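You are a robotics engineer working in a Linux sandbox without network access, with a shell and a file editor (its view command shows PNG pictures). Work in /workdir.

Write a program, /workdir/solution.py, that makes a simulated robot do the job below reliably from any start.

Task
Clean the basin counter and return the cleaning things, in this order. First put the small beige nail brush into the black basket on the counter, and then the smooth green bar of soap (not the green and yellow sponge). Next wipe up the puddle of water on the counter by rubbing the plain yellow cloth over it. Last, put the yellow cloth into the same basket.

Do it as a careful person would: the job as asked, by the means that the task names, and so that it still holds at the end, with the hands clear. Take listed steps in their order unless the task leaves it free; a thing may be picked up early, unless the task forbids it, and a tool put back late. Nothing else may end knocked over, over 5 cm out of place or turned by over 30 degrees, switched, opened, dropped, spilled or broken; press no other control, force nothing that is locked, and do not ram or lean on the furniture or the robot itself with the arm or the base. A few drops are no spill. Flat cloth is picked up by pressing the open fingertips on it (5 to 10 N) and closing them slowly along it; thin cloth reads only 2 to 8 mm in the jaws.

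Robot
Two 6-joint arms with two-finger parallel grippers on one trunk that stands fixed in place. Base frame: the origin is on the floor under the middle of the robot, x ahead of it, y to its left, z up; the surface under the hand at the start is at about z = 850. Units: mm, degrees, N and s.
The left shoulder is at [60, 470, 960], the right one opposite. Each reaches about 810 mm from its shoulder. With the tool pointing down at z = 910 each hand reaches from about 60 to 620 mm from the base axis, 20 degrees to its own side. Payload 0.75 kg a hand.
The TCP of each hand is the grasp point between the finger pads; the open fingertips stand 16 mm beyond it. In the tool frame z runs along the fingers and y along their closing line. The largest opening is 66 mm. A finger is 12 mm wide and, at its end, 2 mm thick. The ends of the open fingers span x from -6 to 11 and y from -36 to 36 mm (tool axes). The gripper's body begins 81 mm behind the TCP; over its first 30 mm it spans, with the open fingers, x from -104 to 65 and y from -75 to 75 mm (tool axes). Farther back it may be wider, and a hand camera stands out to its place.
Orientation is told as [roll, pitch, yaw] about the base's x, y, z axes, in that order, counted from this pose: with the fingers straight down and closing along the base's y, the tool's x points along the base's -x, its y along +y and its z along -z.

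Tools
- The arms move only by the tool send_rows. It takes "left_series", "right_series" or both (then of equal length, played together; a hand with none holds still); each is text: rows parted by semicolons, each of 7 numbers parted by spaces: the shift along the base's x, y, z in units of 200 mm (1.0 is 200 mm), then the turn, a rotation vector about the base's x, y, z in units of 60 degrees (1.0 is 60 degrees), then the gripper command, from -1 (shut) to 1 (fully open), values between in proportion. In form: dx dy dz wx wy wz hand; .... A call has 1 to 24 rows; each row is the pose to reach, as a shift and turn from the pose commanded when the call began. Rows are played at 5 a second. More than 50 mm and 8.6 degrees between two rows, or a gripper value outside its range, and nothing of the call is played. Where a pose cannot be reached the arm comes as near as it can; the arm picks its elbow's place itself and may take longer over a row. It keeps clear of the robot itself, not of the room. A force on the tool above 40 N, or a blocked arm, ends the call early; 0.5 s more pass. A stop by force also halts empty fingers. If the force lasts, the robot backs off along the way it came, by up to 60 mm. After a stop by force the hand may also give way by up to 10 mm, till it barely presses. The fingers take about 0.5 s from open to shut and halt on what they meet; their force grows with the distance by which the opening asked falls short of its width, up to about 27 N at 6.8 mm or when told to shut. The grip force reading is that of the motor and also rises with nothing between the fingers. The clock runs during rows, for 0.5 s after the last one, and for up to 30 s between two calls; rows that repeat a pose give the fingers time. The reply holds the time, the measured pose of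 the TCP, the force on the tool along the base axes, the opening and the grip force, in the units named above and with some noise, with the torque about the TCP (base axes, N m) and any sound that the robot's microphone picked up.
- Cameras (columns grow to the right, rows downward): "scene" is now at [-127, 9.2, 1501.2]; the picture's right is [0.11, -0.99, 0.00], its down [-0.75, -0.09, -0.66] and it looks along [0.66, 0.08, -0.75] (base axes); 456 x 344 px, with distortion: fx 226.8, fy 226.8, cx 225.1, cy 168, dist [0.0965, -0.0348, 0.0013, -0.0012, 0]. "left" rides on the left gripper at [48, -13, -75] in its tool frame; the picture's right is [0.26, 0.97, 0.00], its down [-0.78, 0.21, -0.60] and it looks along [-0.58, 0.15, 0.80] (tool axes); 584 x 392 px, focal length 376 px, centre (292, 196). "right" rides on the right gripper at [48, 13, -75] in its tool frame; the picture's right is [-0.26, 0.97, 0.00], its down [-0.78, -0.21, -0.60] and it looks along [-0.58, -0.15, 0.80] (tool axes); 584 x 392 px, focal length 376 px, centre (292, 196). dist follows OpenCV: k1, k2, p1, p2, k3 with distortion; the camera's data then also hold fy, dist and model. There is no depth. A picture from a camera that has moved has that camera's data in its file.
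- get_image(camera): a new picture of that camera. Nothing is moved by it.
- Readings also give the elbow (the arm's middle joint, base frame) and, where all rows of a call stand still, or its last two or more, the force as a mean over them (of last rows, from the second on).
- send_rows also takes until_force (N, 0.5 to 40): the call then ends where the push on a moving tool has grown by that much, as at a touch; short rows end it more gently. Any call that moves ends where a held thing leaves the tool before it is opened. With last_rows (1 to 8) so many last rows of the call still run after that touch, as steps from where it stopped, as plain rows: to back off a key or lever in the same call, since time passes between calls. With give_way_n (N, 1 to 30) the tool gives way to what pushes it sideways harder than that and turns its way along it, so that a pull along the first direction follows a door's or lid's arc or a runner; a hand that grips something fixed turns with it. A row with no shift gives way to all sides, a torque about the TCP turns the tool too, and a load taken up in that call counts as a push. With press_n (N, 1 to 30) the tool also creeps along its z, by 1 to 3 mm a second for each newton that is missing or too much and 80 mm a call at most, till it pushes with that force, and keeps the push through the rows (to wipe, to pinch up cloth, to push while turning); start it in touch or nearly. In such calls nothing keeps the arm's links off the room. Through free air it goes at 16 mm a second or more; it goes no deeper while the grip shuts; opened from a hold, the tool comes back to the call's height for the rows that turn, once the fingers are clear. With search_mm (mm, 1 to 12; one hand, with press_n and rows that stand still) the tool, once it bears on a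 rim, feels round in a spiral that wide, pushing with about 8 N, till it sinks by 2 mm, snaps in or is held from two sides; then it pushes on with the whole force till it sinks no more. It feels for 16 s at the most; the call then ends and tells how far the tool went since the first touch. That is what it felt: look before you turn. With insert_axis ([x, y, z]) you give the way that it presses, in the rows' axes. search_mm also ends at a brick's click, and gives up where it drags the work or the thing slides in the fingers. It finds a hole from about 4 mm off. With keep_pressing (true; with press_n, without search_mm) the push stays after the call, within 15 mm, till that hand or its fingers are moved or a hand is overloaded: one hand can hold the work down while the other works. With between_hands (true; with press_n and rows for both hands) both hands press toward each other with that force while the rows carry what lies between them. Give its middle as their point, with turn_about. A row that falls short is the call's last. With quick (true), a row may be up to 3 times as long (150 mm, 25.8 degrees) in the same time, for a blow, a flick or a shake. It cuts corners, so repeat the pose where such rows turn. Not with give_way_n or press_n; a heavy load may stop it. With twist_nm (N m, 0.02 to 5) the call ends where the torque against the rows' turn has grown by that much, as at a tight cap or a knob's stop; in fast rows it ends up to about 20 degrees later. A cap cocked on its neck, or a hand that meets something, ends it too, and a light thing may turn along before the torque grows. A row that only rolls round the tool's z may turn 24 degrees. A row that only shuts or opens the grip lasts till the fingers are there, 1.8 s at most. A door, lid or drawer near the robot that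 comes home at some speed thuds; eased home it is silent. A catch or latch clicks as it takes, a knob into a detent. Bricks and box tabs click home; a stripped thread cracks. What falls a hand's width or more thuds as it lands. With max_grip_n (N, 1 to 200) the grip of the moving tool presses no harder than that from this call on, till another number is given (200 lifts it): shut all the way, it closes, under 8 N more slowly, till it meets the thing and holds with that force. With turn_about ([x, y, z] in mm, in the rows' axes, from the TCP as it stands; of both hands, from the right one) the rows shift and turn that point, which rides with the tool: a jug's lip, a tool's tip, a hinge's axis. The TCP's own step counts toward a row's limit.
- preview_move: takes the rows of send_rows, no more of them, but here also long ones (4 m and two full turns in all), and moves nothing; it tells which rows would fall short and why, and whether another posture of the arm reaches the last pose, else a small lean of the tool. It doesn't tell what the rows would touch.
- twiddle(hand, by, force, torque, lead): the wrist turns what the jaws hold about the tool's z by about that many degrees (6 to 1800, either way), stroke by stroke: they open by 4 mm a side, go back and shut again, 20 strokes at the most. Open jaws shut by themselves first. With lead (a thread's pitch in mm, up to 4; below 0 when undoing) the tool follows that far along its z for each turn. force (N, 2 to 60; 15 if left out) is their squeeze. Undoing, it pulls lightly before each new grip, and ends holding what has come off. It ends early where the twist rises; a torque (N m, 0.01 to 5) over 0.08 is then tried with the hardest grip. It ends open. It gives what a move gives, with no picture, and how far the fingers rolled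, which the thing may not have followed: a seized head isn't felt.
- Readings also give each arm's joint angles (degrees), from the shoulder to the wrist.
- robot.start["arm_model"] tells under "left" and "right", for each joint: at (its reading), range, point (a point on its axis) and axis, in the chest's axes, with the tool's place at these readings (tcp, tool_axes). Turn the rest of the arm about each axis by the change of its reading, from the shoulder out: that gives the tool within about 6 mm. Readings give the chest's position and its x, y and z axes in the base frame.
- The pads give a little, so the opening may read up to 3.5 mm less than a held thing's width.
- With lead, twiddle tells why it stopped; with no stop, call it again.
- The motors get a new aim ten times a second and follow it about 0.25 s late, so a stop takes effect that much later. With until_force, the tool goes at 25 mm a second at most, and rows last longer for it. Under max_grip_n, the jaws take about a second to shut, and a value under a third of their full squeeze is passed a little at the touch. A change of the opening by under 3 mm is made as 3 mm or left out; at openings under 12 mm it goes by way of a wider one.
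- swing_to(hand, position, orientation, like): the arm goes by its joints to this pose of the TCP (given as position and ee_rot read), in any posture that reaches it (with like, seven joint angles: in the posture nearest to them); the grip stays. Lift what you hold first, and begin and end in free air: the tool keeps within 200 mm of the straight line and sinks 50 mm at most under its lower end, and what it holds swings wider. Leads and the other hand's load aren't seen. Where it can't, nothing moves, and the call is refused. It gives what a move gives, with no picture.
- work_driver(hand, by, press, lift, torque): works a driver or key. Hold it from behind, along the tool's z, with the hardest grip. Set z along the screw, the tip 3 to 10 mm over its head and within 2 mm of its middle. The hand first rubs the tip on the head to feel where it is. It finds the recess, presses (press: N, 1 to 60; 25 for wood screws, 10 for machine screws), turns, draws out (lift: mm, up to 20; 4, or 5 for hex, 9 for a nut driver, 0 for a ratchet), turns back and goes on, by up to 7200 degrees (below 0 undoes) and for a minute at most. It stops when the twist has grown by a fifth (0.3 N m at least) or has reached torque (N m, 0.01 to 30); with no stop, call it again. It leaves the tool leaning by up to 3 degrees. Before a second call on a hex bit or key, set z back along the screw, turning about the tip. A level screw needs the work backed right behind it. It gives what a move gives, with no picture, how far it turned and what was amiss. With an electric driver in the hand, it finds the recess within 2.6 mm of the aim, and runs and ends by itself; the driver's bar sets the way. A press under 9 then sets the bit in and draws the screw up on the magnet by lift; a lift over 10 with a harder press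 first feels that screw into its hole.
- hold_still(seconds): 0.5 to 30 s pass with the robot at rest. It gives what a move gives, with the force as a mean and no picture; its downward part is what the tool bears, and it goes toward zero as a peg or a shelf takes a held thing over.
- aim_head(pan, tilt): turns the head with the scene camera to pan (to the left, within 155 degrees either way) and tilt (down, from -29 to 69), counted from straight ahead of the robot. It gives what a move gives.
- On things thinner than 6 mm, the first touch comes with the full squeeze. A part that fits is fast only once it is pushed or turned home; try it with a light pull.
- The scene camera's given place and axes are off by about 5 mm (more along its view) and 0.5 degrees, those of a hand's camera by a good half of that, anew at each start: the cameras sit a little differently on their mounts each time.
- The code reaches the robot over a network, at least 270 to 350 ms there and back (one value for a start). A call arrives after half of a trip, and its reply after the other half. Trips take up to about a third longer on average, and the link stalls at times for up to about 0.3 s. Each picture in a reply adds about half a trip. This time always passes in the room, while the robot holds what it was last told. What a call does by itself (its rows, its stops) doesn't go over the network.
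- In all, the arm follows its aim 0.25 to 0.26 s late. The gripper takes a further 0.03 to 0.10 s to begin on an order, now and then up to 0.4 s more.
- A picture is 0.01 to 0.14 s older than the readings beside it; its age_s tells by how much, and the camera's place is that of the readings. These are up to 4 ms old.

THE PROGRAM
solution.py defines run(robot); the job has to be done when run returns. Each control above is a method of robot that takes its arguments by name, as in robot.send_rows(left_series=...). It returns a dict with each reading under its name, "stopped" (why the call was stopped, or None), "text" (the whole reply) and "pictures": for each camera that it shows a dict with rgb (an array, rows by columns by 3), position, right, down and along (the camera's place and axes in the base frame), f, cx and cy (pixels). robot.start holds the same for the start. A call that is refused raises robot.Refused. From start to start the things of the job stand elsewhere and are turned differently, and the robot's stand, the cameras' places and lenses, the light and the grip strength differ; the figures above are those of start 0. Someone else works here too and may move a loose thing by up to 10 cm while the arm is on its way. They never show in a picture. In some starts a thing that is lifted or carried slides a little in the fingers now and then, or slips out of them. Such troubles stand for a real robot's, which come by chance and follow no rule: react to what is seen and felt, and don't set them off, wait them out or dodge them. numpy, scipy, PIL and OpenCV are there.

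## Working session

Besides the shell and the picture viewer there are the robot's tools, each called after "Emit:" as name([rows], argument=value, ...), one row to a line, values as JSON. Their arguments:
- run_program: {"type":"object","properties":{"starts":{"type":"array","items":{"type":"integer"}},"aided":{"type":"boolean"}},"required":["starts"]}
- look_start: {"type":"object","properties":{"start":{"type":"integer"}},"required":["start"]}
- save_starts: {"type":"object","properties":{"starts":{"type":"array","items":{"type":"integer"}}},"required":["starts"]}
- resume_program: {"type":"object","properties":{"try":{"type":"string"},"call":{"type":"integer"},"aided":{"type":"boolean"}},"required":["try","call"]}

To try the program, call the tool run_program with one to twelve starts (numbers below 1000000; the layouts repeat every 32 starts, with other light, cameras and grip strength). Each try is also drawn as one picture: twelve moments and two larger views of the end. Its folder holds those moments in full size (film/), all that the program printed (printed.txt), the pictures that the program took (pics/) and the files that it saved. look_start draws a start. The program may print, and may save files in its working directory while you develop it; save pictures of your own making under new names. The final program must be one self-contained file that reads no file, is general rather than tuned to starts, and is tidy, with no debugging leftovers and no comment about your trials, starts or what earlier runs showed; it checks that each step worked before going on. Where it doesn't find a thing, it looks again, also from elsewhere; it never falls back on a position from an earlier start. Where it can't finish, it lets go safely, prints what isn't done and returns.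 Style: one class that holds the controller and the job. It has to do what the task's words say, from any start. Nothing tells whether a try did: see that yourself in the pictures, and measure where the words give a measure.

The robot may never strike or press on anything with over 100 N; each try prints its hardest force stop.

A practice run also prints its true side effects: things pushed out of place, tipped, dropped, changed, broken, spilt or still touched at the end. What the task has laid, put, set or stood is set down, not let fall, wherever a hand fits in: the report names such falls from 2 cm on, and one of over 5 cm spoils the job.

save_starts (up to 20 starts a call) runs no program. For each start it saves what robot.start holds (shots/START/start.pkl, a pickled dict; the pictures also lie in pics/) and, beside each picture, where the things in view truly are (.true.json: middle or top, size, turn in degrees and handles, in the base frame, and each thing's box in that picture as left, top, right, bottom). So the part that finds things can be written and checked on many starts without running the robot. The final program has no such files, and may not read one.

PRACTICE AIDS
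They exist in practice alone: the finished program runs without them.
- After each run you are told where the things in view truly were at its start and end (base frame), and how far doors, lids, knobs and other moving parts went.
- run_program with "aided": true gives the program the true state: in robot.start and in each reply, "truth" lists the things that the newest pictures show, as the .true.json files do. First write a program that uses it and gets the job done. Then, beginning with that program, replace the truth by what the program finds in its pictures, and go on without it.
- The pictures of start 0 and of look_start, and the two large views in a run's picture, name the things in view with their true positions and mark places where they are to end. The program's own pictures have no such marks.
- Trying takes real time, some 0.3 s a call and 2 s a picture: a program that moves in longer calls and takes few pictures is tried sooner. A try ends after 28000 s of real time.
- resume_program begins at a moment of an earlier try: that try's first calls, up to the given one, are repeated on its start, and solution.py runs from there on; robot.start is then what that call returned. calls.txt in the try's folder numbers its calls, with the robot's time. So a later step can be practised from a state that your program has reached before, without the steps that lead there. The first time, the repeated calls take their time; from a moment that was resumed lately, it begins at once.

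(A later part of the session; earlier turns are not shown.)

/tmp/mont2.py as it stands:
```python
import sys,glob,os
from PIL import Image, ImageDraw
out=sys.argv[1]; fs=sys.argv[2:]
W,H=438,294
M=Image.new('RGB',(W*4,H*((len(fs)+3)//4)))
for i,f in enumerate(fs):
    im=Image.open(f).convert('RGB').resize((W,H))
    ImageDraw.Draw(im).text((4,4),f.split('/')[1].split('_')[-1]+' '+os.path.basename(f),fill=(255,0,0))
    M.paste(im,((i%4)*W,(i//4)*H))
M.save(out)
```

```bash
cd /workdir; sed -n 1,430p solution.py
```

```text
"""Clean the basin counter: brush and soap into the basket, wipe up the puddle, cloth into the basket.

The left arm does the work. Its readings are some degrees off, so it first calibrates itself on the
grain of the counter. The head camera finds things roughly, the left hand's camera measures them from
close by, and the right hand's camera checks the wiping. Units: mm, degrees, N.
"""
from contextlib import suppress
from itertools import chain, combinations, product
from types import SimpleNamespace

import cv2
import numpy as np
from scipy.optimize import least_squares
from scipy.spatial import KDTree
from scipy.spatial.transform import Rotation


class CounterCleaner:
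    """The controller of both arms, the vision and the job."""

    # The counter, and the part of it that is mapped from above at 1 mm a pixel: (x, y) of the map's
    # first pixel, and its (columns, rows). Rows run against x and columns against y.
    TOP = 850.0
    MAP_CORNER = (800.0, 650.0)
    MAP_SIZE = (800, 650)
    WORKSPACE = np.array([(150.0, -100.0), (770.0, 900.0)])

    # The things: their shapes as sections (half length, half width, corner radius, height), the rolls
    # about their length in which they may lie, how large they look in mm², and how wide they are in the jaws.
    SHAPES = {"brush": [(46.3, 17.1, 11.5, 34), (47.8, 18.6, 13, 31.7), (47.8, 18.6, 13, 17.8), (42, 14, 9, 0)],
              "soap": [(36, 20, 14, 0), (42.3, 26.3, 20.6, 6), (43.6, 27.6, 22, 15), (42.3, 26.3, 20.6, 24),
                       (36, 20, 14, 30)],
              "basket": [(135, 101, 45, 0), (164, 127, 63, 133), (162, 125, 61, 141)]}
    ROLLS = {"brush": (0, 77, 90, 180, 270, 283), "soap": (0, 90)}
    AREAS = {"brush": 3300.0, "soap": 3600.0, "cloth": 15000.0}
    WIDTHS = {"brush": (10.0, 45.0), "soap": (22.0, 63.0), "cloth": (1.0, 22.0)}
    # How far the hand may be rolled (which lifts one fingertip), or be off their middle, and still hold them.
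    MOST_ROLL = {"brush": 40, "soap": 16}
    MOST_SHIFT = {"brush": 28, "soap": 14}
    CLOTH_HANG = 110.0
    BASKET_FLOOR = 4.0
    BASKET_WALL = [(132 + 0.2 * z, 98.5 + 0.18 * z, 43 + 0.14 * z, z) for z in range(12, 121, 12)]
    BASKET_LIP = [(158, 123, 58, 141)]
    BASKET_RIM = [(151, 116, 52, 130), (165, 131, 64, 130), (151, 116, 52, 144), (165, 131, 64, 144)]

    # The arm and its hand.
    JOINTS = [0, 1, 3, 4, 5, 6]
    DOWN = np.diag([-1.0, 1.0, -1.0])
    WRIST_TO_TCP = 200.0
    WRIST_REACH = 597.0
    OPENING = 66.0
    # Boxes (low corner, high corner) in the tool frame: an open fingertip, both open fingers in
    # four steps, and the body (the rail, the camera, and the block across from it).
    PAD = [((-7, 30, -10), (12, 38, 16))]
    FINGERS = [((-7, -38, 4), (12, 38, 16)), ((-10, -45, -12), (13, 45, 4)), ((-17, -57, -38), (19, 57, -12)),
               ((-25, -72, -66), (25, 72, -38))]
    BODY = [((-33, -76, -450), (33, 76, -66)), ((33, -28, -450), (68, 10, -64)), ((-106, -29, -450), (-33, 29, -81))]
    CAMERA_AT = {"left": np.array([48.0, -13.0, -75.0]), "right": np.array([48.0, 13.0, -75.0])}
    SIGHT = {"left": np.array([-0.48, 0.13, 0.87]), "right": np.array([-0.48, -0.13, 0.87])}
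    # The open fingers in the left hand's picture, each outline beginning at the fingertip's corner,
    # and these two corners in the tool frame.
    FINGER_OUTLINES = (np.array([(170, 86), (168, 121), (22, 400), (-40, 440), (-40, 101)]),
                       np.array([(415, 146), (400, 176), (448, 400), (624, 440), (624, 254)]))
    FINGER_CORNERS = np.array([(7.5, -33.3, 16.0), (7.5, 33.3, 16.0)])

    # What is expected of the calibration's unknowns: six joint offsets, six joint sags (per N m),
    # the hand camera's shift and turn on its mount, and the height of the arm's base.
    DOUBT = np.array([1.0, 0.7, 0.7, 4, 3, 3] + [0.01, 0.1, 0.15, 0.2, 0.2, 0.01] + [0.7] * 3 + [0.3] * 3 + [1.5])

    # The height of the TCP for moving about, and places from which the arm leaves the head camera a clear view.
    CARRY = 1050.0
    LOOKOUTS = [(300.0, 130.0, 1120.0), (330.0, 450.0, 1190.0), (300.0, 750.0, 1150.0)]
    # The survey's pictures: the point looked at, the distance, and the hand's heading, pitch and roll.
    SURVEY = [(440, 380, 400, 0, 0, 0), (430, 340, 350, 0, 0, 0), (420, 250, 340, -15, -8, 0),
              (400, 140, 340, -35, -8, 0), (400, 100, 330, -10, 0, -12), (480, 200, 330, -30, 10, 0),
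              (600, 280, 340, -20, 8, 0), (580, 380, 340, 25, 0, -10), (400, 420, 340, 35, -12, 0),
              (340, 400, 350, -25, -12, 10)]
    SEARCH = [(400, 350), (580, 350), (560, 170), (380, 150), (400, 0), (300, 480), (450, 560), (400, 740)]
    WIPE_FORCE = 5.0
    TRIES = 7

    def __init__(self, robot):
        self.robot = robot
        self.state = robot.start
        self.jaws = {"left": 1.0, "right": 1.0}
        chest = np.array(robot.start["chest position"])
        self.arms = {}
        for hand, model in robot.start["arm_model"].items():
            axes = np.array(model["axis"])[self.JOINTS]
            self.arms[hand] = SimpleNamespace(
                zero=np.array(model["at"])[self.JOINTS], limits=np.array(model["range"])[self.JOINTS],
                points=np.array(model["point"])[self.JOINTS] + chest,
                axes=axes / np.linalg.norm(axes, axis=1, keepdims=True), tcp=model["tcp"] + chest,
                tool=Rotation.from_matrix(np.transpose(model["tool_axes"])).as_matrix())
        self.shoulder = self.arms["left"].points[1]
        self.errors = np.zeros(len(self.DOUBT))
        self.finger_shifts = np.zeros((2, 2))
        self.counter_hue = {}
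        self.basket = self.basket_picture = self.occupied = self.picked_at = None
        self.wet = self.watch = None
        self.blocked = []

    # ------------------------------------------------------------------ geometry and kinematics

    @staticmethod
    def turn(vector):
        """The matrix of a rotation vector."""
        return Rotation.from_rotvec(vector, degrees=True).as_matrix()

    @classmethod
    def attitude(cls, heading, pitch=0.0, roll=0.0):
        """Tool axes with the fingers down, facing `heading`, leaning forward by `pitch` and left by `roll`."""
        angles = np.stack(np.broadcast_arrays(roll, np.negative(pitch), heading), axis=-1)
        return Rotation.from_euler("xyz", angles, degrees=True).as_matrix() @ cls.DOWN

    def bearing(self, point):
        """The direction from the left shoulder to a point."""
        return np.degrees(np.arctan2(point[1] - self.shoulder[1], point[0] - self.shoulder[0]))

    def forward(self, joints, hand="left"):
        """TCP, tool axes, joint points and joint axes, for one posture or an array of them."""
        arm = self.arms[hand]
        change = np.asarray(joints) - arm.zero
        axes, shift = np.eye(3), np.zeros(3)
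        points, pivots = [], []
        for i, (point, axis) in enumerate(zip(arm.points, arm.axes)):
            step = self.turn(change[..., i, None] * axis)
            shift = shift + (axes @ (point - step @ point)[..., None])[..., 0]
            axes = axes @ step
            points.append(axes @ point + shift)
            pivots.append(axes @ axis)
        return axes @ arm.tcp + shift, axes @ arm.tool, np.stack(points, -2), np.stack(pivots, -2)

    def joint_errors(self, joints, errors):
        """How far the left arm's joints truly stand from their readings: an offset, and sag under its weight."""
        tcp, _, points, pivots = self.forward(joints)
        shoulder, elbow, wrist = (points[..., i, None, :] for i in (1, 2, 4))
        links = (((shoulder + elbow) / 2, 8.0, 1), ((elbow + wrist) / 2, 7.5, 2),
                 (0.55 * wrist + 0.45 * tcp[..., None, :], 9.0, 4))
        torques = sum((np.cross(middle - points, [0, 0, -weight]) * pivots).sum(-1) * (np.arange(6) <= last)
                      for middle, weight, last in links) / 1000
        return errors[:6] + errors[6:12] * torques

    def correction(self, joints, errors):
        """The rigid motion (matrix, shift) that takes the left hand from where it is read to where it is."""
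        read_tcp, read_axes = self.forward(joints)[:2]
        tcp, axes = self.forward(joints + self.joint_errors(joints, errors))[:2]
        matrix = axes @ np.swapaxes(read_axes, -1, -2)
        return matrix, tcp - (matrix @ read_tcp[..., None])[..., 0] + [0, 0, errors[18]]

    def joints(self, hand="left"):
        return np.array(self.state[hand + "_joint angles"])[self.JOINTS]

    def pose(self):
        """The left hand's true TCP and tool axes."""
        matrix, shift = self.correction(self.joints(), self.errors)
        axes = Rotation.from_euler("xyz", self.state["left_ee_rot"], degrees=True).as_matrix() @ self.DOWN
        return matrix @ self.state["left_position"] + shift, matrix @ axes

    def posture(self, tcp, axes, hand="left"):
        """The joint readings at which the hand truly has this pose, or None where it is out of reach."""
        arm = self.arms[hand]
        joints = arm.zero.copy()
        joints[5] += np.degrees(np.arctan2(-axes[0, 1], axes[1, 1])) * (1 if hand == "left" else -1)
        aim = tcp - [0, 0, self.errors[18]] if hand == "left" else tcp
        for _ in range(40):
            at, frame, points, pivots = self.forward(joints, hand)
            miss = np.r_[aim - at, 200 * Rotation.from_matrix(axes @ frame.T).as_rotvec()]
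            if np.linalg.norm(miss) < 0.05:
                break
            slopes = np.r_[np.cross(pivots, at - points).T, 200 * pivots.T]
            step = np.degrees(np.linalg.solve(slopes.T @ slopes + 25 * np.eye(6), slopes.T @ miss))
            joints += step * min(1, 20 / np.abs(step).max())
        else:
            return None
        if hand == "left":
            joints -= self.joint_errors(joints, self.errors)
        joints[5] = (joints[5] + 180) % 360 - 180
        inside = np.all((joints > arm.limits[:, 0] + 4) & (joints < arm.limits[:, 1] - 4))
        return joints if inside and joints[2] > 20 else None

    # ------------------------------------------------------------------ motion

    def play(self, rows, hand="left", **options):
        """Send rows of (shift, turn[, jaws]) and tell why the call was stopped, or None."""
        text = ";".join(" ".join(f"{value:.5f}" for value in
                                 (*np.divide(row[:3], 200), *np.divide(row[3:6], 60), *(row[6:] or [self.jaws[hand]])))
                        for row in map(list, rows))
        self.state = self.robot.send_rows(**{hand + "_series": text}, **options)
        return self.state["stopped"]

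    def move(self, tcp, axes, hand="left", step=35.0, within=None, **options):
        """Go straight to a true pose, at `step` mm a row, and tell why that was stopped, or None.

        The soft joints fall short of their aim; with `within`, the rest is made up till it is that small.
        """
        goal = self.posture(np.asarray(tcp, float), axes, hand)
        if goal is None:
            raise RuntimeError(f"the {hand} hand cannot reach {np.round(tcp)}")
        aim = self.forward(goal, hand)[0]
        for _ in range(1 if within is None else 4):
            joints, start = self.joints(hand), np.array(self.state[hand + "_position"])
            frames = self.forward(np.linspace(joints, goal, 9), hand)[1]
            angle = 8 * np.degrees(Rotation.from_matrix(frames[1:] @ frames[:-1].transpose(0, 2, 1)).magnitude().max())
            count = int(max(np.linalg.norm(aim - start) / step, angle / 6)) + 1
            shares = np.r_[0, 0.3, np.arange(1, count), count - 0.3, count, count] / count
            places = start + shares[:, None] * (aim - start)
            frames = self.forward(joints + shares[:, None] * (goal - joints), hand)[1]
            for first in range(0, len(shares) - 1, 24):
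                part = slice(first + 1, first + 25)
                turns = Rotation.from_matrix(frames[part] @ frames[first].T).as_rotvec(degrees=True)
                stopped = self.play(np.c_[places[part] - places[first], turns], hand, **options)
                if stopped:
                    return stopped
            if within is None or np.linalg.norm(aim - self.state[hand + "_position"]) < within:
                break
        return None

    def go(self, tcp, axes, **options):
        """Move through free air, where any stop is a mishap."""
        stopped = self.move(tcp, axes, **options)
        if stopped:
            raise RuntimeError(f"a move was stopped ({stopped})")

    def ease(self, tcp, axes):
        """Go on along the fingers to a pose in short steps, or till a touch; tell how far short of it the hand stays.

        Each step also makes up the error sideways. Friction in the joints can make the hand lag or
        make it read a force; only both together are a touch.
        """
        left, lag = (tcp - self.pose()[0]) @ axes[:, 2], 0.0
        while left > 1.5 + lag / 3:
            step = left if left < 15 else 11.0
            self.go(tcp - (left - step) * axes[:, 2], axes, step=6)
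            left, before = (tcp - self.pose()[0]) @ axes[:, 2], left
            lag = max(lag + step - (before - left), 0.0)
            push = -axes[:, 2] @ self.state["left_wrist_force"]
            if lag > 28 or lag > 6 and push > 13:
                break
        return left

    def come_in(self, tcp, axes, hover):
        """Cross over at the height `hover`, and go down to a pose along the fingers; tell how far short it stays."""
        self.go(*self.within_reach(self.backed_off(tcp, axes, hover), axes))
        self.go(*self.within_reach(tcp - 25 * axes[:, 2], axes), step=20)
        return self.ease(tcp, axes)

    def back_out(self, height):
        """Draw the hand back along its fingers to this height, or as near to it as the arm reaches."""
        tcp, axes = self.pose()
        if tcp[2] < height - 25:
            self.go(*self.within_reach(self.backed_off(tcp, axes, height), axes), step=20, within=12.0)

    def rise(self, height):
        """Lift the hand straight up to this height, if it is well below."""
        tcp, axes = self.pose()
        if tcp[2] < height - 25:
            self.go(*self.within_reach(np.r_[tcp[:2], height], axes), step=25, within=12.0)

    def within_reach(self, tcp, axes):
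        """This pose, leant outward and drawn toward the shoulder as far as the arm needs it."""
        outward = self.turn([0, 0, self.bearing(tcp)])[:, 0]
        for share in np.linspace(0, 1, 11):
            pose = tcp - 60 * share * outward, self.turn(np.cross(outward, [0, 0, 30 * share])) @ axes
            if self.posture(*pose) is not None:
                return pose
        raise RuntimeError(f"the left hand cannot reach {np.round(tcp)}")

    def set_jaws(self, opening, rows=3):
        """Bring the left hand's jaws to this opening; 0 shuts them with full force."""
        if abs(opening - self.width()) < 2 and opening > 0:
            return
        before = 2 * self.width() / self.OPENING - 1
        self.jaws["left"] = float(np.clip(2 * opening / self.OPENING - 1, -1, 1))
        values = np.r_[np.linspace(before, self.jaws["left"], rows + 1)[1:], [self.jaws["left"]] * 2]
        self.play([[0] * 6 + [value] for value in np.clip(values, -1, 1)])

    def press_and_shut(self, force, rows):
        """Press the open fingertips on what lies under them, and shut the jaws within so many rows."""
        values = np.r_[np.full(6, self.jaws["left"]), np.linspace(self.jaws["left"], -1, rows), -np.ones(4)]
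        self.jaws["left"] = -1.0
        self.play([[0] * 6 + [value] for value in values], press_n=force)

    def width(self):
        return self.state["left_gripper_width"]

    # ------------------------------------------------------------------ pictures

    def look(self, camera):
        """Take a picture, with its camera's true place and its colours relative to the counter's."""
        picture = self.robot.get_image(camera=camera)["pictures"][camera]
        rgb = picture["rgb"].astype(np.float32)
        lens = np.array([[picture["f"], 0, picture["cx"] - 0.5],
                         [0, picture.get("fy", picture["f"]), picture["cy"] - 0.5], [0, 0, 1]])
        if "dist" in picture:
            rgb = cv2.undistort(rgb, lens, np.asarray(picture["dist"], float))
        axes = Rotation.from_matrix(np.c_[picture["right"], picture["down"], picture["along"]]).as_matrix()
        view = SimpleNamespace(camera=camera, rgb=rgb, lens=lens, joints=self.joints(),
                               origin=np.array(picture["position"], float), axes=axes)
        view.as_read = view.origin, view.axes
        if camera == "left":
            view.origin, view.axes = self.camera_pose(view.joints, *view.as_read, self.errors)
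        view.free = self.unhidden(view)
        logs = np.log(cv2.GaussianBlur(rgb, (0, 0), 0.5 if camera == "scene" else 0.9) + 3)
        hue = logs[..., [0, 2]] - logs[..., [1]]
        if camera not in self.counter_hue:
            mapped = self.from_above(view, np.dstack([hue, logs[..., 1] * view.free]))
            self.counter_hue[camera] = self.commonest(mapped[mapped[..., 2] > 3.8][:, :2])
        view.red, view.blue = np.moveaxis(hue - self.counter_hue[camera], -1, 0)
        grey = view.free & (np.abs(view.red) < 0.06) & (np.abs(view.blue - 0.02) < 0.12) & (logs[..., 1] > 3.8)
        view.light = logs[..., 1] - (np.median(logs[..., 1][grey]) if grey.mean() > 0.02 else 4.7)
        view.counter = grey & (view.light > -0.6) & (view.light < 0.5)
        return view

    @staticmethod
    def commonest(samples):
        """The middle of the densest cluster of colour samples."""
        middle = np.median(samples, axis=0)
        for radius in (0.2, 0.1, 0.05):
            middle = np.median(samples[np.linalg.norm(samples - middle, axis=1) < radius], axis=0)
        return middle

    def camera_pose(self, joints, origin, axes, errors):
        """The left camera's true place and axes, from those that came with a picture (or several)."""
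        matrix, shift = self.correction(joints, errors)
        origin = origin + self.forward(joints)[1] @ errors[12:15]
        return (matrix @ origin[..., None])[..., 0] + shift, matrix @ axes @ self.turn(errors[15:18])

    def unhidden(self, view):
        """The pixels in which the robot does not see itself."""
        if view.camera == "scene":
            free = cv2.morphologyEx((view.rgb.sum(axis=2) > 0).astype(np.uint8), cv2.MORPH_CLOSE, np.ones((5, 5)))
            tcp, axes, points, _ = self.forward(view.joints)
            shoulder, elbow, wrist = points[[1, 2, 4]]
            parts = [(shoulder - [0, 0, 70], shoulder, 70), (shoulder, elbow, 32), (elbow, wrist, 42),
                     (wrist, tcp - 70 * axes[:, 2], 48), (tcp - 70 * axes[:, 2], tcp, 45),
                     (tcp + axes @ [0, -65, -95], tcp + axes @ [0, 65, -95], 36),
                     (tcp + axes @ [-85, 0, -115], tcp + axes @ [55, 0, -85], 36)]
            for start, end, radius in parts:
                for point in np.linspace(start, end, 12):
                    depth = (point - view.origin) @ view.axes[:, 2]
                    if depth > 200:
                        centre = tuple(self.pixels(view, point).round().astype(int).tolist())
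                        cv2.circle(free, centre, int(radius * view.lens[0, 0] / depth) + 1, 0, -1)
        else:
            free = np.ones(view.rgb.shape[:2], np.uint8)
            for outline, shift in zip(self.FINGER_OUTLINES, self.finger_shifts):
                if view.camera == "left":
                    corners = outline + shift * np.array([[1], [1], [2], [2], [1.5]])
                else:
                    corners = outline * [-1, 1] + [free.shape[1], 0]
                corners = corners.round().astype(np.int32)
                cv2.fillPoly(free, [corners], 0)
                located = view.camera == "left" and self.finger_shifts.any()
                cv2.polylines(free, [corners], True, 0, 12 if located else 60)
        return free > 0

    @staticmethod
    def pixels(view, points):
        """Where points show in a picture."""
        seen = (points - view.origin) @ view.axes @ view.lens.T
        return seen[..., :2] / np.maximum(seen[..., 2:], 1.0)

    @staticmethod
    def sample(mask, pixels):
        """Whether pixels lie in a mask; those outside the picture do not."""
        columns, rows = np.clip(np.round(pixels) + 1, 0, np.add(mask.shape[::-1], 1)).astype(int).T
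        return np.pad(mask, 1)[rows, columns]

    @staticmethod
    def on_plane(view, pixels, height):
        """The points at this height that pixels show."""
        pixels = np.asarray(pixels, float)
        flat = np.concatenate([(pixels - view.lens[:2, 2]) / np.diag(view.lens)[:2], np.ones_like(pixels[..., :1])], -1)
        rays = (view.axes @ flat[..., None])[..., 0]
        return view.origin + rays * (height - view.origin[..., 2:]) / np.minimum(rays[..., 2:], -0.01)

    def map_points(self, cells):
        """The points of the counter for (column, row) cells of its map."""
        cells = np.asarray(cells, float)
        return np.concatenate([self.MAP_CORNER - cells[..., ::-1], np.full_like(cells[..., :1], self.TOP)], -1)

    def from_above(self, view, image):
        """An image of this view laid on the map of the counter; 0 where the view shows nothing."""
        to_base = np.array([[0, -1, self.MAP_CORNER[0]], [-1, 0, self.MAP_CORNER[1]], [0, 0, self.TOP]])
        to_picture = view.lens @ view.axes.T @ (to_base - np.outer(view.origin, [0, 0, 1]))
        return cv2.warpPerspective(image.astype(np.float32), to_picture, self.MAP_SIZE,
                                   flags=cv2.INTER_LINEAR | cv2.WARP_INVERSE_MAP)

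    @staticmethod
    def smooth(image, mask, sigma):
        """A blur that takes in only the masked pixels."""
        mask = mask.astype(np.float32)
        return cv2.GaussianBlur(image * mask, (0, 0), sigma) / (cv2.GaussianBlur(mask, (0, 0), sigma) + 1e-6)

    # ------------------------------------------------------------------ self-calibration

    def locate_fingers(self, views):
        """Find the fingertips in the left hand's pictures, and from them how its camera sits on the mount."""
        brightest = np.max([view.light for view in views], axis=0)
        dark = np.clip((0.85 - np.exp(brightest)) / 0.4, 0, 1).astype(np.float32)
        for i, outline in enumerate(self.FINGER_OUTLINES):
            column, row = outline[0]
            template = cv2.fillPoly(np.zeros((81, 81), np.uint8), [(outline - outline[0] + 40).astype(np.int32)], 1)
            window = dark[row - 80:row + 81, column - 80:column + 81]
            scores = cv2.matchTemplate(window, template.astype(np.float32), cv2.TM_CCOEFF_NORMED)
            self.finger_shifts[i] = np.subtract(cv2.minMaxLoc(scores)[3], 40)
        found = np.array([outline[0] for outline in self.FINGER_OUTLINES]) + self.finger_shifts
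        axes = self.forward(views[0].joints)[1].T @ views[0].as_read[1]

        def misfit(shift):
            camera = SimpleNamespace(origin=self.CAMERA_AT["left"] + shift, axes=axes, lens=views[0].lens)
            return np.r_[(self.pixels(camera, self.FINGER_CORNERS) - found).ravel(), shift / 3]
        return least_squares(misfit, np.zeros(3)).x

    def grain(self, view):
        """The counter's fine pattern on the map, and where the view shows it."""
        mask = self.from_above(view, cv2.erode(view.counter.astype(np.uint8), np.ones((7, 7)))) > 0.99
        image = self.from_above(view, np.log(view.rgb.sum(axis=2) + 20))
        return np.clip(self.smooth(image, mask, 1.4) - self.smooth(image, mask, 6), -0.03, 0.03) * mask, mask

    def match_grain(self, views, search):
        """Spots of the counter that two views both show, as rows of (view, view, pixel, pixel)."""
        half = 20
        maps = [self.grain(view) for view in views]
        cover = [cv2.blur(mask.astype(np.float32), (2 * half + 1,) * 2) for _, mask in maps]
        rim = half + search
        cells = np.array(list(product(range(rim, self.MAP_SIZE[0] - rim, 28), range(rim, self.MAP_SIZE[1] - rim, 28))))
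        ties = []
        for a, b in combinations(range(len(views)), 2):
```

```bash
cd /workdir; cat src/70_calib.py | sed -n 44,79p; cat src/80_find.py
```

```text
                    before, after = scores[[dv, dv - 1], [du - 1, du]], scores[[dv, dv + 1], [du + 1, du]]
                    peak = (du, dv) + 0.5 * (after - before) / (2 * best - before - after + 1e-6) - search
                    found.append(np.r_[a, b, self.pixels(views[a], self.map_points((u, v))),
                                       self.pixels(views[b], self.map_points((u, v) + peak))])
            if len(found) >= 3:
                ties += found
        return np.reshape(ties, (-1, 6))

    def calibrate(self, views):
        """Fit the arm's errors so that its pictures agree on the counter's grain; tell whether they now do."""
        expected = np.zeros(len(self.DOUBT))
        expected[12:15] = self.locate_fingers(views)
        joints = np.array([view.joints for view in views])
        origins, frames = (np.array(part) for part in zip(*(view.as_read for view in views)))
        for search in (30, 16, 8):
            ties = self.match_grain(views, search)
            if len(ties) < 15:
                return False
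            a, b = ties[:, :2].astype(int).T

            def gaps(errors):
                origin, axes = self.camera_pose(joints, origins, frames, errors)
                first, second = (self.on_plane(SimpleNamespace(origin=origin[i], axes=axes[i], lens=views[0].lens),
                                               pixels, self.TOP) for i, pixels in ((a, ties[:, 2:4]), (b, ties[:, 4:])))
                return (first - second)[:, :2].ravel()

            def misfit(errors):
                gap = gaps(errors) / 0.4
                gap = np.sign(gap) * np.sqrt(np.log1p(gap ** 2)) if search < 30 else gap / (1 + gap ** 2) ** 0.25
                return np.r_[gap * min(1, np.sqrt(150 / len(ties))), (errors - expected) / self.DOUBT]
            self.errors = least_squares(misfit, self.errors, x_scale=self.DOUBT, max_nfev=30).x
            for view in views:
                view.origin, view.axes = self.camera_pose(view.joints, *view.as_read, self.errors)
        self.note("calibration", len(ties), np.median(np.abs(gaps(self.errors))).round(2), self.errors.round(2).tolist(), expected[12:15].round(1), self.finger_shifts.tolist())
        return len(ties) > 80 and np.median(np.abs(gaps(self.errors))) < 0.7


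    # ------------------------------------------------------------------ things in pictures

    @staticmethod
    def rings(sections, count=48):
        """Points round a body that is given by rounded rectangles: (half length, half width, radius, height)."""
        angles = np.linspace(0, 2 * np.pi, count, endpoint=False)
        points = []
        for length, width, radius, height in sections:
            around = 1.45 * np.c_[length * np.cos(angles), width * np.sin(angles)]
            core = np.clip(around, (radius - length, radius - width), (length - radius, width - radius))
            outward = (around - core) / np.linalg.norm(around - core, axis=1, keepdims=True)
            points.append(np.c_[core + radius * outward, np.full(count, height)])
        return np.concatenate(points)

    def placed(self, points, place):
        """The points of a body that stands at `place`: x, y and z of its foot, and its yaw."""
        return points @ self.turn([0, 0, place[3]]).T + place[:3]

    def rolled(self, kind, roll):
        """The points of the brush or the soap at rest in this roll: all, and those of its colour (no bristles)."""
        upright = self.rings(self.SHAPES[kind], 32)
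        body = upright @ self.turn([roll, 0, 0]).T
        body -= [0, (body[:, 1].min() + body[:, 1].max()) / 2, body[:, 2].min()]
        return body, body[upright[:, 2] > 0] if kind == "brush" else body

    def in_basket(self, points, margin=0.0):
        """Whether points lie, seen from above, inside the basket's rim by this margin."""
        if self.basket is None:
            return False
        inside = (np.asarray(points)[..., :3] - self.basket[:3]) @ self.turn([0, 0, self.basket[3]])
        return np.all(np.abs(inside[..., :2]) < np.array(self.SHAPES["basket"][-1][:2]) - margin, axis=-1)

    @staticmethod
    def morph(mask, operation, size):
        disc = cv2.getStructuringElement(cv2.MORPH_ELLIPSE, (size, size))
        return cv2.morphologyEx(mask.astype(np.uint8), operation, disc) > 0

    def coloured(self, view, kind):
        """The pixels that have the colour of this kind of thing."""
        red, blue, light = view.red, view.blue, view.light
        far = view.camera == "scene"
        if kind == "basket":
            mask = self.morph(view.free & (light < -0.95), cv2.MORPH_CLOSE, 3 if far else 9)
            return self.morph(mask, cv2.MORPH_OPEN, 3 if far else 21)
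        if kind == "brush":
            mask = (red > 0.14) & (red < 0.45) & (blue < -0.45 * red) & (blue > -1.3 * red) & (light > -0.9)
            if not far:
                # Against the black basket its wood burns out, and upturned bristles hide parts of it.
                mask |= (view.rgb[..., 0] > 246) & (red > 0) & (blue < -0.03) & (blue > -0.3)
                mask = self.morph(self.morph(mask, cv2.MORPH_OPEN, 5), cv2.MORPH_CLOSE, 11)
        elif kind == "cloth":
            mask = (red > 0.06) & (red < 0.4) & (blue < -0.25) & (blue < -1.45 * red) & (light > -0.9)
        else:
            mask = (red < -0.1) & (blue < 0.05) & (light > -1.6)
        return self.morph(mask & view.free, cv2.MORPH_OPEN, 3 if far else 5)

    def patches(self, view, kind):
        """The patches of a thing's colour that are about its size, as (middle, mask, share of that size)."""
        def parts(mask):
            count, labels, boxes, middles = cv2.connectedComponentsWithStats(mask.astype(np.uint8))
            for label in range(1, count):
                middle = self.on_plane(view, middles[label], self.TOP + 22)
                ray = middle - view.origin
                size = boxes[label, 4] * (ray @ view.axes[:, 2]) ** 3 / np.linalg.norm(ray) / view.lens[0, 0] ** 2
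                if size > 0.2 * self.AREAS[kind]:
                    yield middle, labels == label, size / self.AREAS[kind]
        far = view.camera == "scene"
        for middle, mask, share in parts(self.coloured(view, kind)):
            if kind != "cloth" and not far and self.in_basket(middle, -50) and not self.in_basket(middle, 38):
                # The basket's wall mirrors what lies beside it, more darkly.
                bright = self.morph(mask & (view.light > np.percentile(view.light[mask], 90) - 0.7), cv2.MORPH_OPEN, 5)
                yield from parts(self.morph(bright, cv2.MORPH_CLOSE, 11))
                continue
            if kind == "soap" and share > 1.4:
                # The soap may touch the sponge, whose green is bluer.
                tint = self.smooth(view.blue - view.red, mask, 1.0 if far else 4.0)
                warm, cool = (self.morph(mask & side, cv2.MORPH_OPEN, 3 if far else 15)
                              for side in (tint < tint[mask].mean(), tint >= tint[mask].mean()))
                if warm.any() and cool.any() and np.median(tint[cool]) - np.median(tint[warm]) > 0.055:
                    yield from parts(self.morph(mask & ~self.morph(cool, cv2.MORPH_DILATE, 1 if far else 5),
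                                                cv2.MORPH_OPEN, 3 if far else 15))
                    continue
            yield middle, mask, share

    def sightings(self, view, kind):
        """The patches on the counter or in the basket that may be this thing, as (middle, mask), likeliest first."""
        far = view.camera == "scene"
        found = []
        for middle, mask, share in self.patches(view, kind):
            if share > 2.2 or not np.all((middle[:2] > self.WORKSPACE[0]) & (middle[:2] < self.WORKSPACE[1])):
                continue
            around = self.morph(mask, cv2.MORPH_DILATE, 11 if far else 51) & ~mask & view.free & (view.light > -0.95)
            ground = view.counter | self.coloured(view, "cloth") | self.coloured(view, "soap")
            supported = ground[around].sum() > 0.3 * around.sum() or self.in_basket(middle)
            light = np.percentile(view.light[mask], 90)
            sponge = kind == "soap" and np.median((view.blue - view.red)[mask]) > (0.085 if far else 0.105)
            if supported and light > -0.45 and not sponge:
                found.append((abs(np.log(share)) - light, middle, mask))
        return [sighting[1:] for sighting in sorted(found, key=lambda sighting: sighting[0])]

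    def outline(self, view, region):
        """The pixels on a region's edge, save where it meets the picture's border or the robot."""
        contours = cv2.findContours(region.astype(np.uint8), cv2.RETR_EXTERNAL, cv2.CHAIN_APPROX_NONE)[0]
        edge = np.concatenate([np.zeros((0, 1, 2), int), *contours])[:, 0]
        unclear = cv2.dilate((~view.free).astype(np.uint8), np.ones((9, 9)),
                             borderType=cv2.BORDER_CONSTANT, borderValue=1)
        return edge[unclear[edge[:, 1], edge[:, 0]] == 0].astype(float)

    @staticmethod
    def same_place(first, second, tolerance):
        """Whether two places of a thing agree within so many mm, and as many degrees."""
        return (second is not None and np.linalg.norm(first[:2] - second[:2]) < tolerance
                and abs((first[3] - second[3] + 90) % 180 - 90) < tolerance)

    def silhouette(self, view, body, place):
        """The corners of a convex body's picture."""
        corners = self.pixels(view, self.placed(body, place))
        return corners[cv2.convexHull(corners.astype(np.float32), returnPoints=False)[:, 0]]

    def covered(self, view, body, place):
        """The pixels of a convex body's picture."""
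        hull = self.silhouette(view, body, place).round().astype(np.int32)
        return cv2.fillConvexPoly(np.zeros(view.free.shape, np.uint8), hull, 1).view(bool)

    def edge_gaps(self, view, edge, body, place):
        """How far each edge pixel lies outside a convex body's picture, in mm at the body."""
        hull = self.silhouette(view, body, place)
        sides = np.roll(hull, -1, axis=0) - hull
        normals = sides[:, ::-1] * [1, -1] / (np.linalg.norm(sides, axis=1, keepdims=True) + 1e-9)
        gaps = (edge @ normals.T - (hull * normals).sum(axis=1)).max(axis=1) + 0.5
        return gaps * ((place[:3] - view.origin) @ view.axes[:, 2]) / view.lens[0, 0]

    def fit_outlines(self, outlines, body, start, tolerance, raised=False):
        """The place near `start` where a body best explains (view, edge) outlines, and the share that it explains.

        Unless the body may be `raised`, its foot stays at the height given.
        """
        free = np.eye(4)[[0, 1, 2, 3] if raised else [0, 1, 3]]

        def gaps(step):
            return np.concatenate([self.edge_gaps(view, edge[::len(edge) // 150 + 1], body, start + step @ free)
                                   for view, edge in outlines])
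        change = np.zeros(len(free))
        for scale in (4 * tolerance, tolerance):
            change = least_squares(gaps, change, loss="cauchy", f_scale=scale, max_nfev=25).x
        return start + change @ free, np.mean(np.abs(gaps(change)) < 2 * tolerance)

    def outlines(self, view, kind):
        """The middles and the edges of the patches that may be the brush or the soap, likeliest first."""
        found = [(middle, self.outline(view, self.morph(mask, cv2.MORPH_CLOSE, 35)))
                 for middle, mask in self.sightings(view, kind)]
        return [(middle, edge) for middle, edge in found if len(edge) > 80]

    def missing_bristles(self, view, thing):
        """The share of a thing's picture in which bristles should stand out, but nothing of their pattern is seen."""
        whole, solid = (self.covered(view, body, thing.place) for body in self.rolled(thing.kind, thing.roll))
        bright = np.exp(view.light)
        plain = cv2.blur(bright ** 2, (7, 7)) - cv2.blur(bright, (7, 7)) ** 2 < 0.05 ** 2
        return (plain & view.free & whole & ~solid).sum() / (whole.sum() + 1)

    def measure(self, kind, view, *further_views):
        """The place and the roll of the brush or the soap in pictures of the left hand, or None."""
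        further = [(other, edge) for other in further_views for _, edge in self.outlines(other, kind)[:1]]
        for middle, edge in self.outlines(view, kind):
            foot = self.TOP + self.BASKET_FLOOR * self.in_basket(middle)
            best, merit = None, 0.25
            for raised, roll, yaw in product((False, True), self.ROLLS[kind], (0, 45, 90, 135)):
                place, explained = self.fit_outlines([(view, edge), *further], self.rolled(kind, roll)[1],
                                                     np.r_[middle[:2], foot, yaw], 1.0, raised)
                if np.linalg.norm(place[:2] - middle[:2]) < 45 and -2 < place[2] - foot < 45:
                    thing = SimpleNamespace(kind=kind, place=place, roll=roll)
                    likely = explained - 0.15 * raised - 0.08 * (roll != 0) - 1.5 * self.missing_bristles(view, thing)
                    if likely > merit:
                        best, merit = thing, likely
                if merit > 0.9:
                    break
            self.note("measure", kind, best and (best.place.round(1).tolist(), best.roll), round(merit, 2), len(edge), len(further))
            if best:
                return best
        return None

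    def measure_again(self, thing, view, share):
        """Where a thing measured before explains this share of its outline in a new picture, or None."""
        solid = self.rolled(thing.kind, thing.roll)[1]
        for _, edge in self.outlines(view, thing.kind):
            place, explained = self.fit_outlines([(view, edge)], solid, thing.place, 1.0)
            self.note("measure again", place.round(1), round(explained, 2), len(edge))
            if explained > share:
                return place
        return None

    def guess_basket(self, view):
        """For each of four yaws, the place where the basket's shape covers the most black of a view; the best first."""
        votes = (2.0 * self.coloured(view, "basket") - 1) * view.free
        body = self.rings(self.SHAPES["basket"], 24)

        def blackness(place):
            return votes[self.covered(view, body, place)].sum()
        (near, right), (far, left) = self.WORKSPACE
        spots = list(product(np.arange(near + 80, far - 80, 25), np.arange(right + 80, left - 40, 25)))
        guesses = [max((np.array([x, y, self.TOP, yaw]) for x, y in spots), key=blackness) for yaw in (0, 45, 90, 135)]
        return sorted(guesses, key=blackness, reverse=True)

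    def measure_basket(self, view):
        """The place where the basket best fits the black outline in a picture and has a black rim, or None."""
        body, black = self.rings(self.SHAPES["basket"]), self.coloured(view, "basket")
        edge, guesses = self.outline(view, black), self.guess_basket(view)
        # Only the outer edge has black on its inner side; the edges round what lies in the basket have not.
        inward = self.pixels(view, guesses[0][:3] + [0, 0, 100]) - edge
        edge = edge[self.sample(black, edge + 8 * inward / np.linalg.norm(inward, axis=1, keepdims=True))]
        fits = [(0.0, 0.0, None)]
        for place in guesses:
            for shift, reaches in ((0, (60, 35, 20)), (-18, (12, 8)), (18, (12, 8))):
                trial = place + shift * np.r_[self.turn([0, 0, place[3]])[:, 0], 0]
                for reach in reaches:
                    near = edge[np.abs(self.edge_gaps(view, edge, body, trial)) < reach]
                    if len(near) > 150:
                        trial = self.fit_outlines([(view, near)], body, trial, max(reach / 8, 1.5))[0]
                place = place if shift else trial
                rim = self.pixels(view, self.placed(self.rings(self.BASKET_LIP, 120), trial))
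                dark = self.sample(view.free & (view.light < -0.8), rim).sum() / (self.sample(view.free, rim).sum() + 1)
                fits.append(((np.abs(self.edge_gaps(view, edge, body, trial)) < 4).sum() * dark ** 3, dark, trial))
        self.note("basket", [(int(a), round(b, 2), c.round(1).tolist()) for a, b, c in sorted(fits[1:], key=lambda f: -f[0])])
        merit, _, place = max(fits, key=lambda fit: fit[0])
        return place if merit > 200 else None

    def water(self, view):
        """The map's cells that a view shows wet (bluer and darker than around), and those that it shows at all."""
        far = view.camera == "scene"
        shown = self.from_above(view, self.morph(view.counter, cv2.MORPH_ERODE, 3 if far else 7)) > 0.99
        tint = self.from_above(view, view.blue - view.red - 0.18 * view.light)
        tint = self.smooth(tint, shown, 4.0 if far else 2.0)
        wet = np.zeros_like(shown)
        for level in (0.015, 0.025, 0.035):
            wet = shown & (tint - self.smooth(tint, shown & ~wet, 45) > level)
        return self.morph(wet, cv2.MORPH_OPEN, 5), shown

    def puddle(self, view):
        """The counter's points under the largest puddle in a view, or None."""
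        wet, shown = self.water(view)
        count, labels = cv2.connectedComponents(self.morph(wet, cv2.MORPH_CLOSE, 9).astype(np.uint8))
        for label in np.argsort(-np.bincount(labels.ravel(), minlength=count)[1:]) + 1:
            patch = labels == label
            around = self.morph(patch, cv2.MORPH_DILATE, 31) & ~patch
            if patch.sum() > 1500 and shown[around].mean() > 0.55:
                return self.map_points(np.argwhere(patch)[:, ::-1])
        return None
```

```bash
cd /workdir; cat src/90_job.py; R=runs/032_start112/pics; python3 /tmp/mont2.py /tmp/m4.png $R/000_scene.png $R/027_scene.png $R/036_scene.png $R/038_left.png $R/041_scene.png $R/044_left.png $R/046_scene.png $R/048_left.png $R/051_scene.png $R/053_left.png $R/082_scene.png $R/084_left.png
```

```text
    # ------------------------------------------------------------------ the job

    def check_in_basket(self, kind):
        """Look into the basket, and see that the thing lies wholly within its rim."""
        view = self.inspect_basket(self.basket)
        rim = self.TOP + self.SHAPES["basket"][-1][3]
        for middle, mask in self.sightings(view, kind) if view else []:
            within_rim = self.in_basket(self.on_plane(view, np.argwhere(mask)[:, ::-1], rim), 3)
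            self.note("within rim", within_rim.mean())
            if self.in_basket(middle, 20) and within_rim.mean() > 0.97:
                return
        raise RuntimeError(f"the {kind} is not seen in the basket")

    def put_away(self, kind):
        """Put the brush or the soap into the basket."""
        self.set_in_basket(kind, self.pick(kind))
        self.check_in_basket(kind)

    def put_cloth_away(self):
        """Put the cloth into the basket."""
        if not self.holding("cloth"):
            self.pinch_cloth()
        grasp = SimpleNamespace(opening=self.OPENING, pitch=0.0, held=np.array([(0, 0, 55.0)]))
        self.set_in_basket("cloth", grasp)
        self.check_in_basket("cloth")

    def attempt(self, step, *arguments):
        """Do a step, and tell whether it is done.

        After a mishap the hand lets go safely, the basket is measured again, and the step begins anew.
        """
        for tries in range(self.TRIES):
            try:
                if tries and self.basket is not None:
                    self.find_basket()
                step(*arguments)
                return True
            except Exception as mishap:
                print(f"Mishap: {mishap}.")
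                self.note("MISHAP", repr(mishap))
                self.let_go()
        return False

    def run(self):
        """Do the steps in their order, and stop at one that cannot be done."""
        steps = [("look over the counter", self.survey),
                 ("find the puddle", self.find_puddle),
                 ("find the basket", self.find_basket),
                 ("put the nail brush into the basket", self.put_away, "brush"),
                 ("put the soap into the basket", self.put_away, "soap"),
                 ("wipe up the puddle", self.wipe),
                 ("put the cloth into the basket", self.put_cloth_away)]
        while steps and self.attempt(*steps[0][1:]):
            steps.pop(0)
        print("Not done: " + "; ".join(step[0] for step in steps) + "." if steps else "All done.")
```

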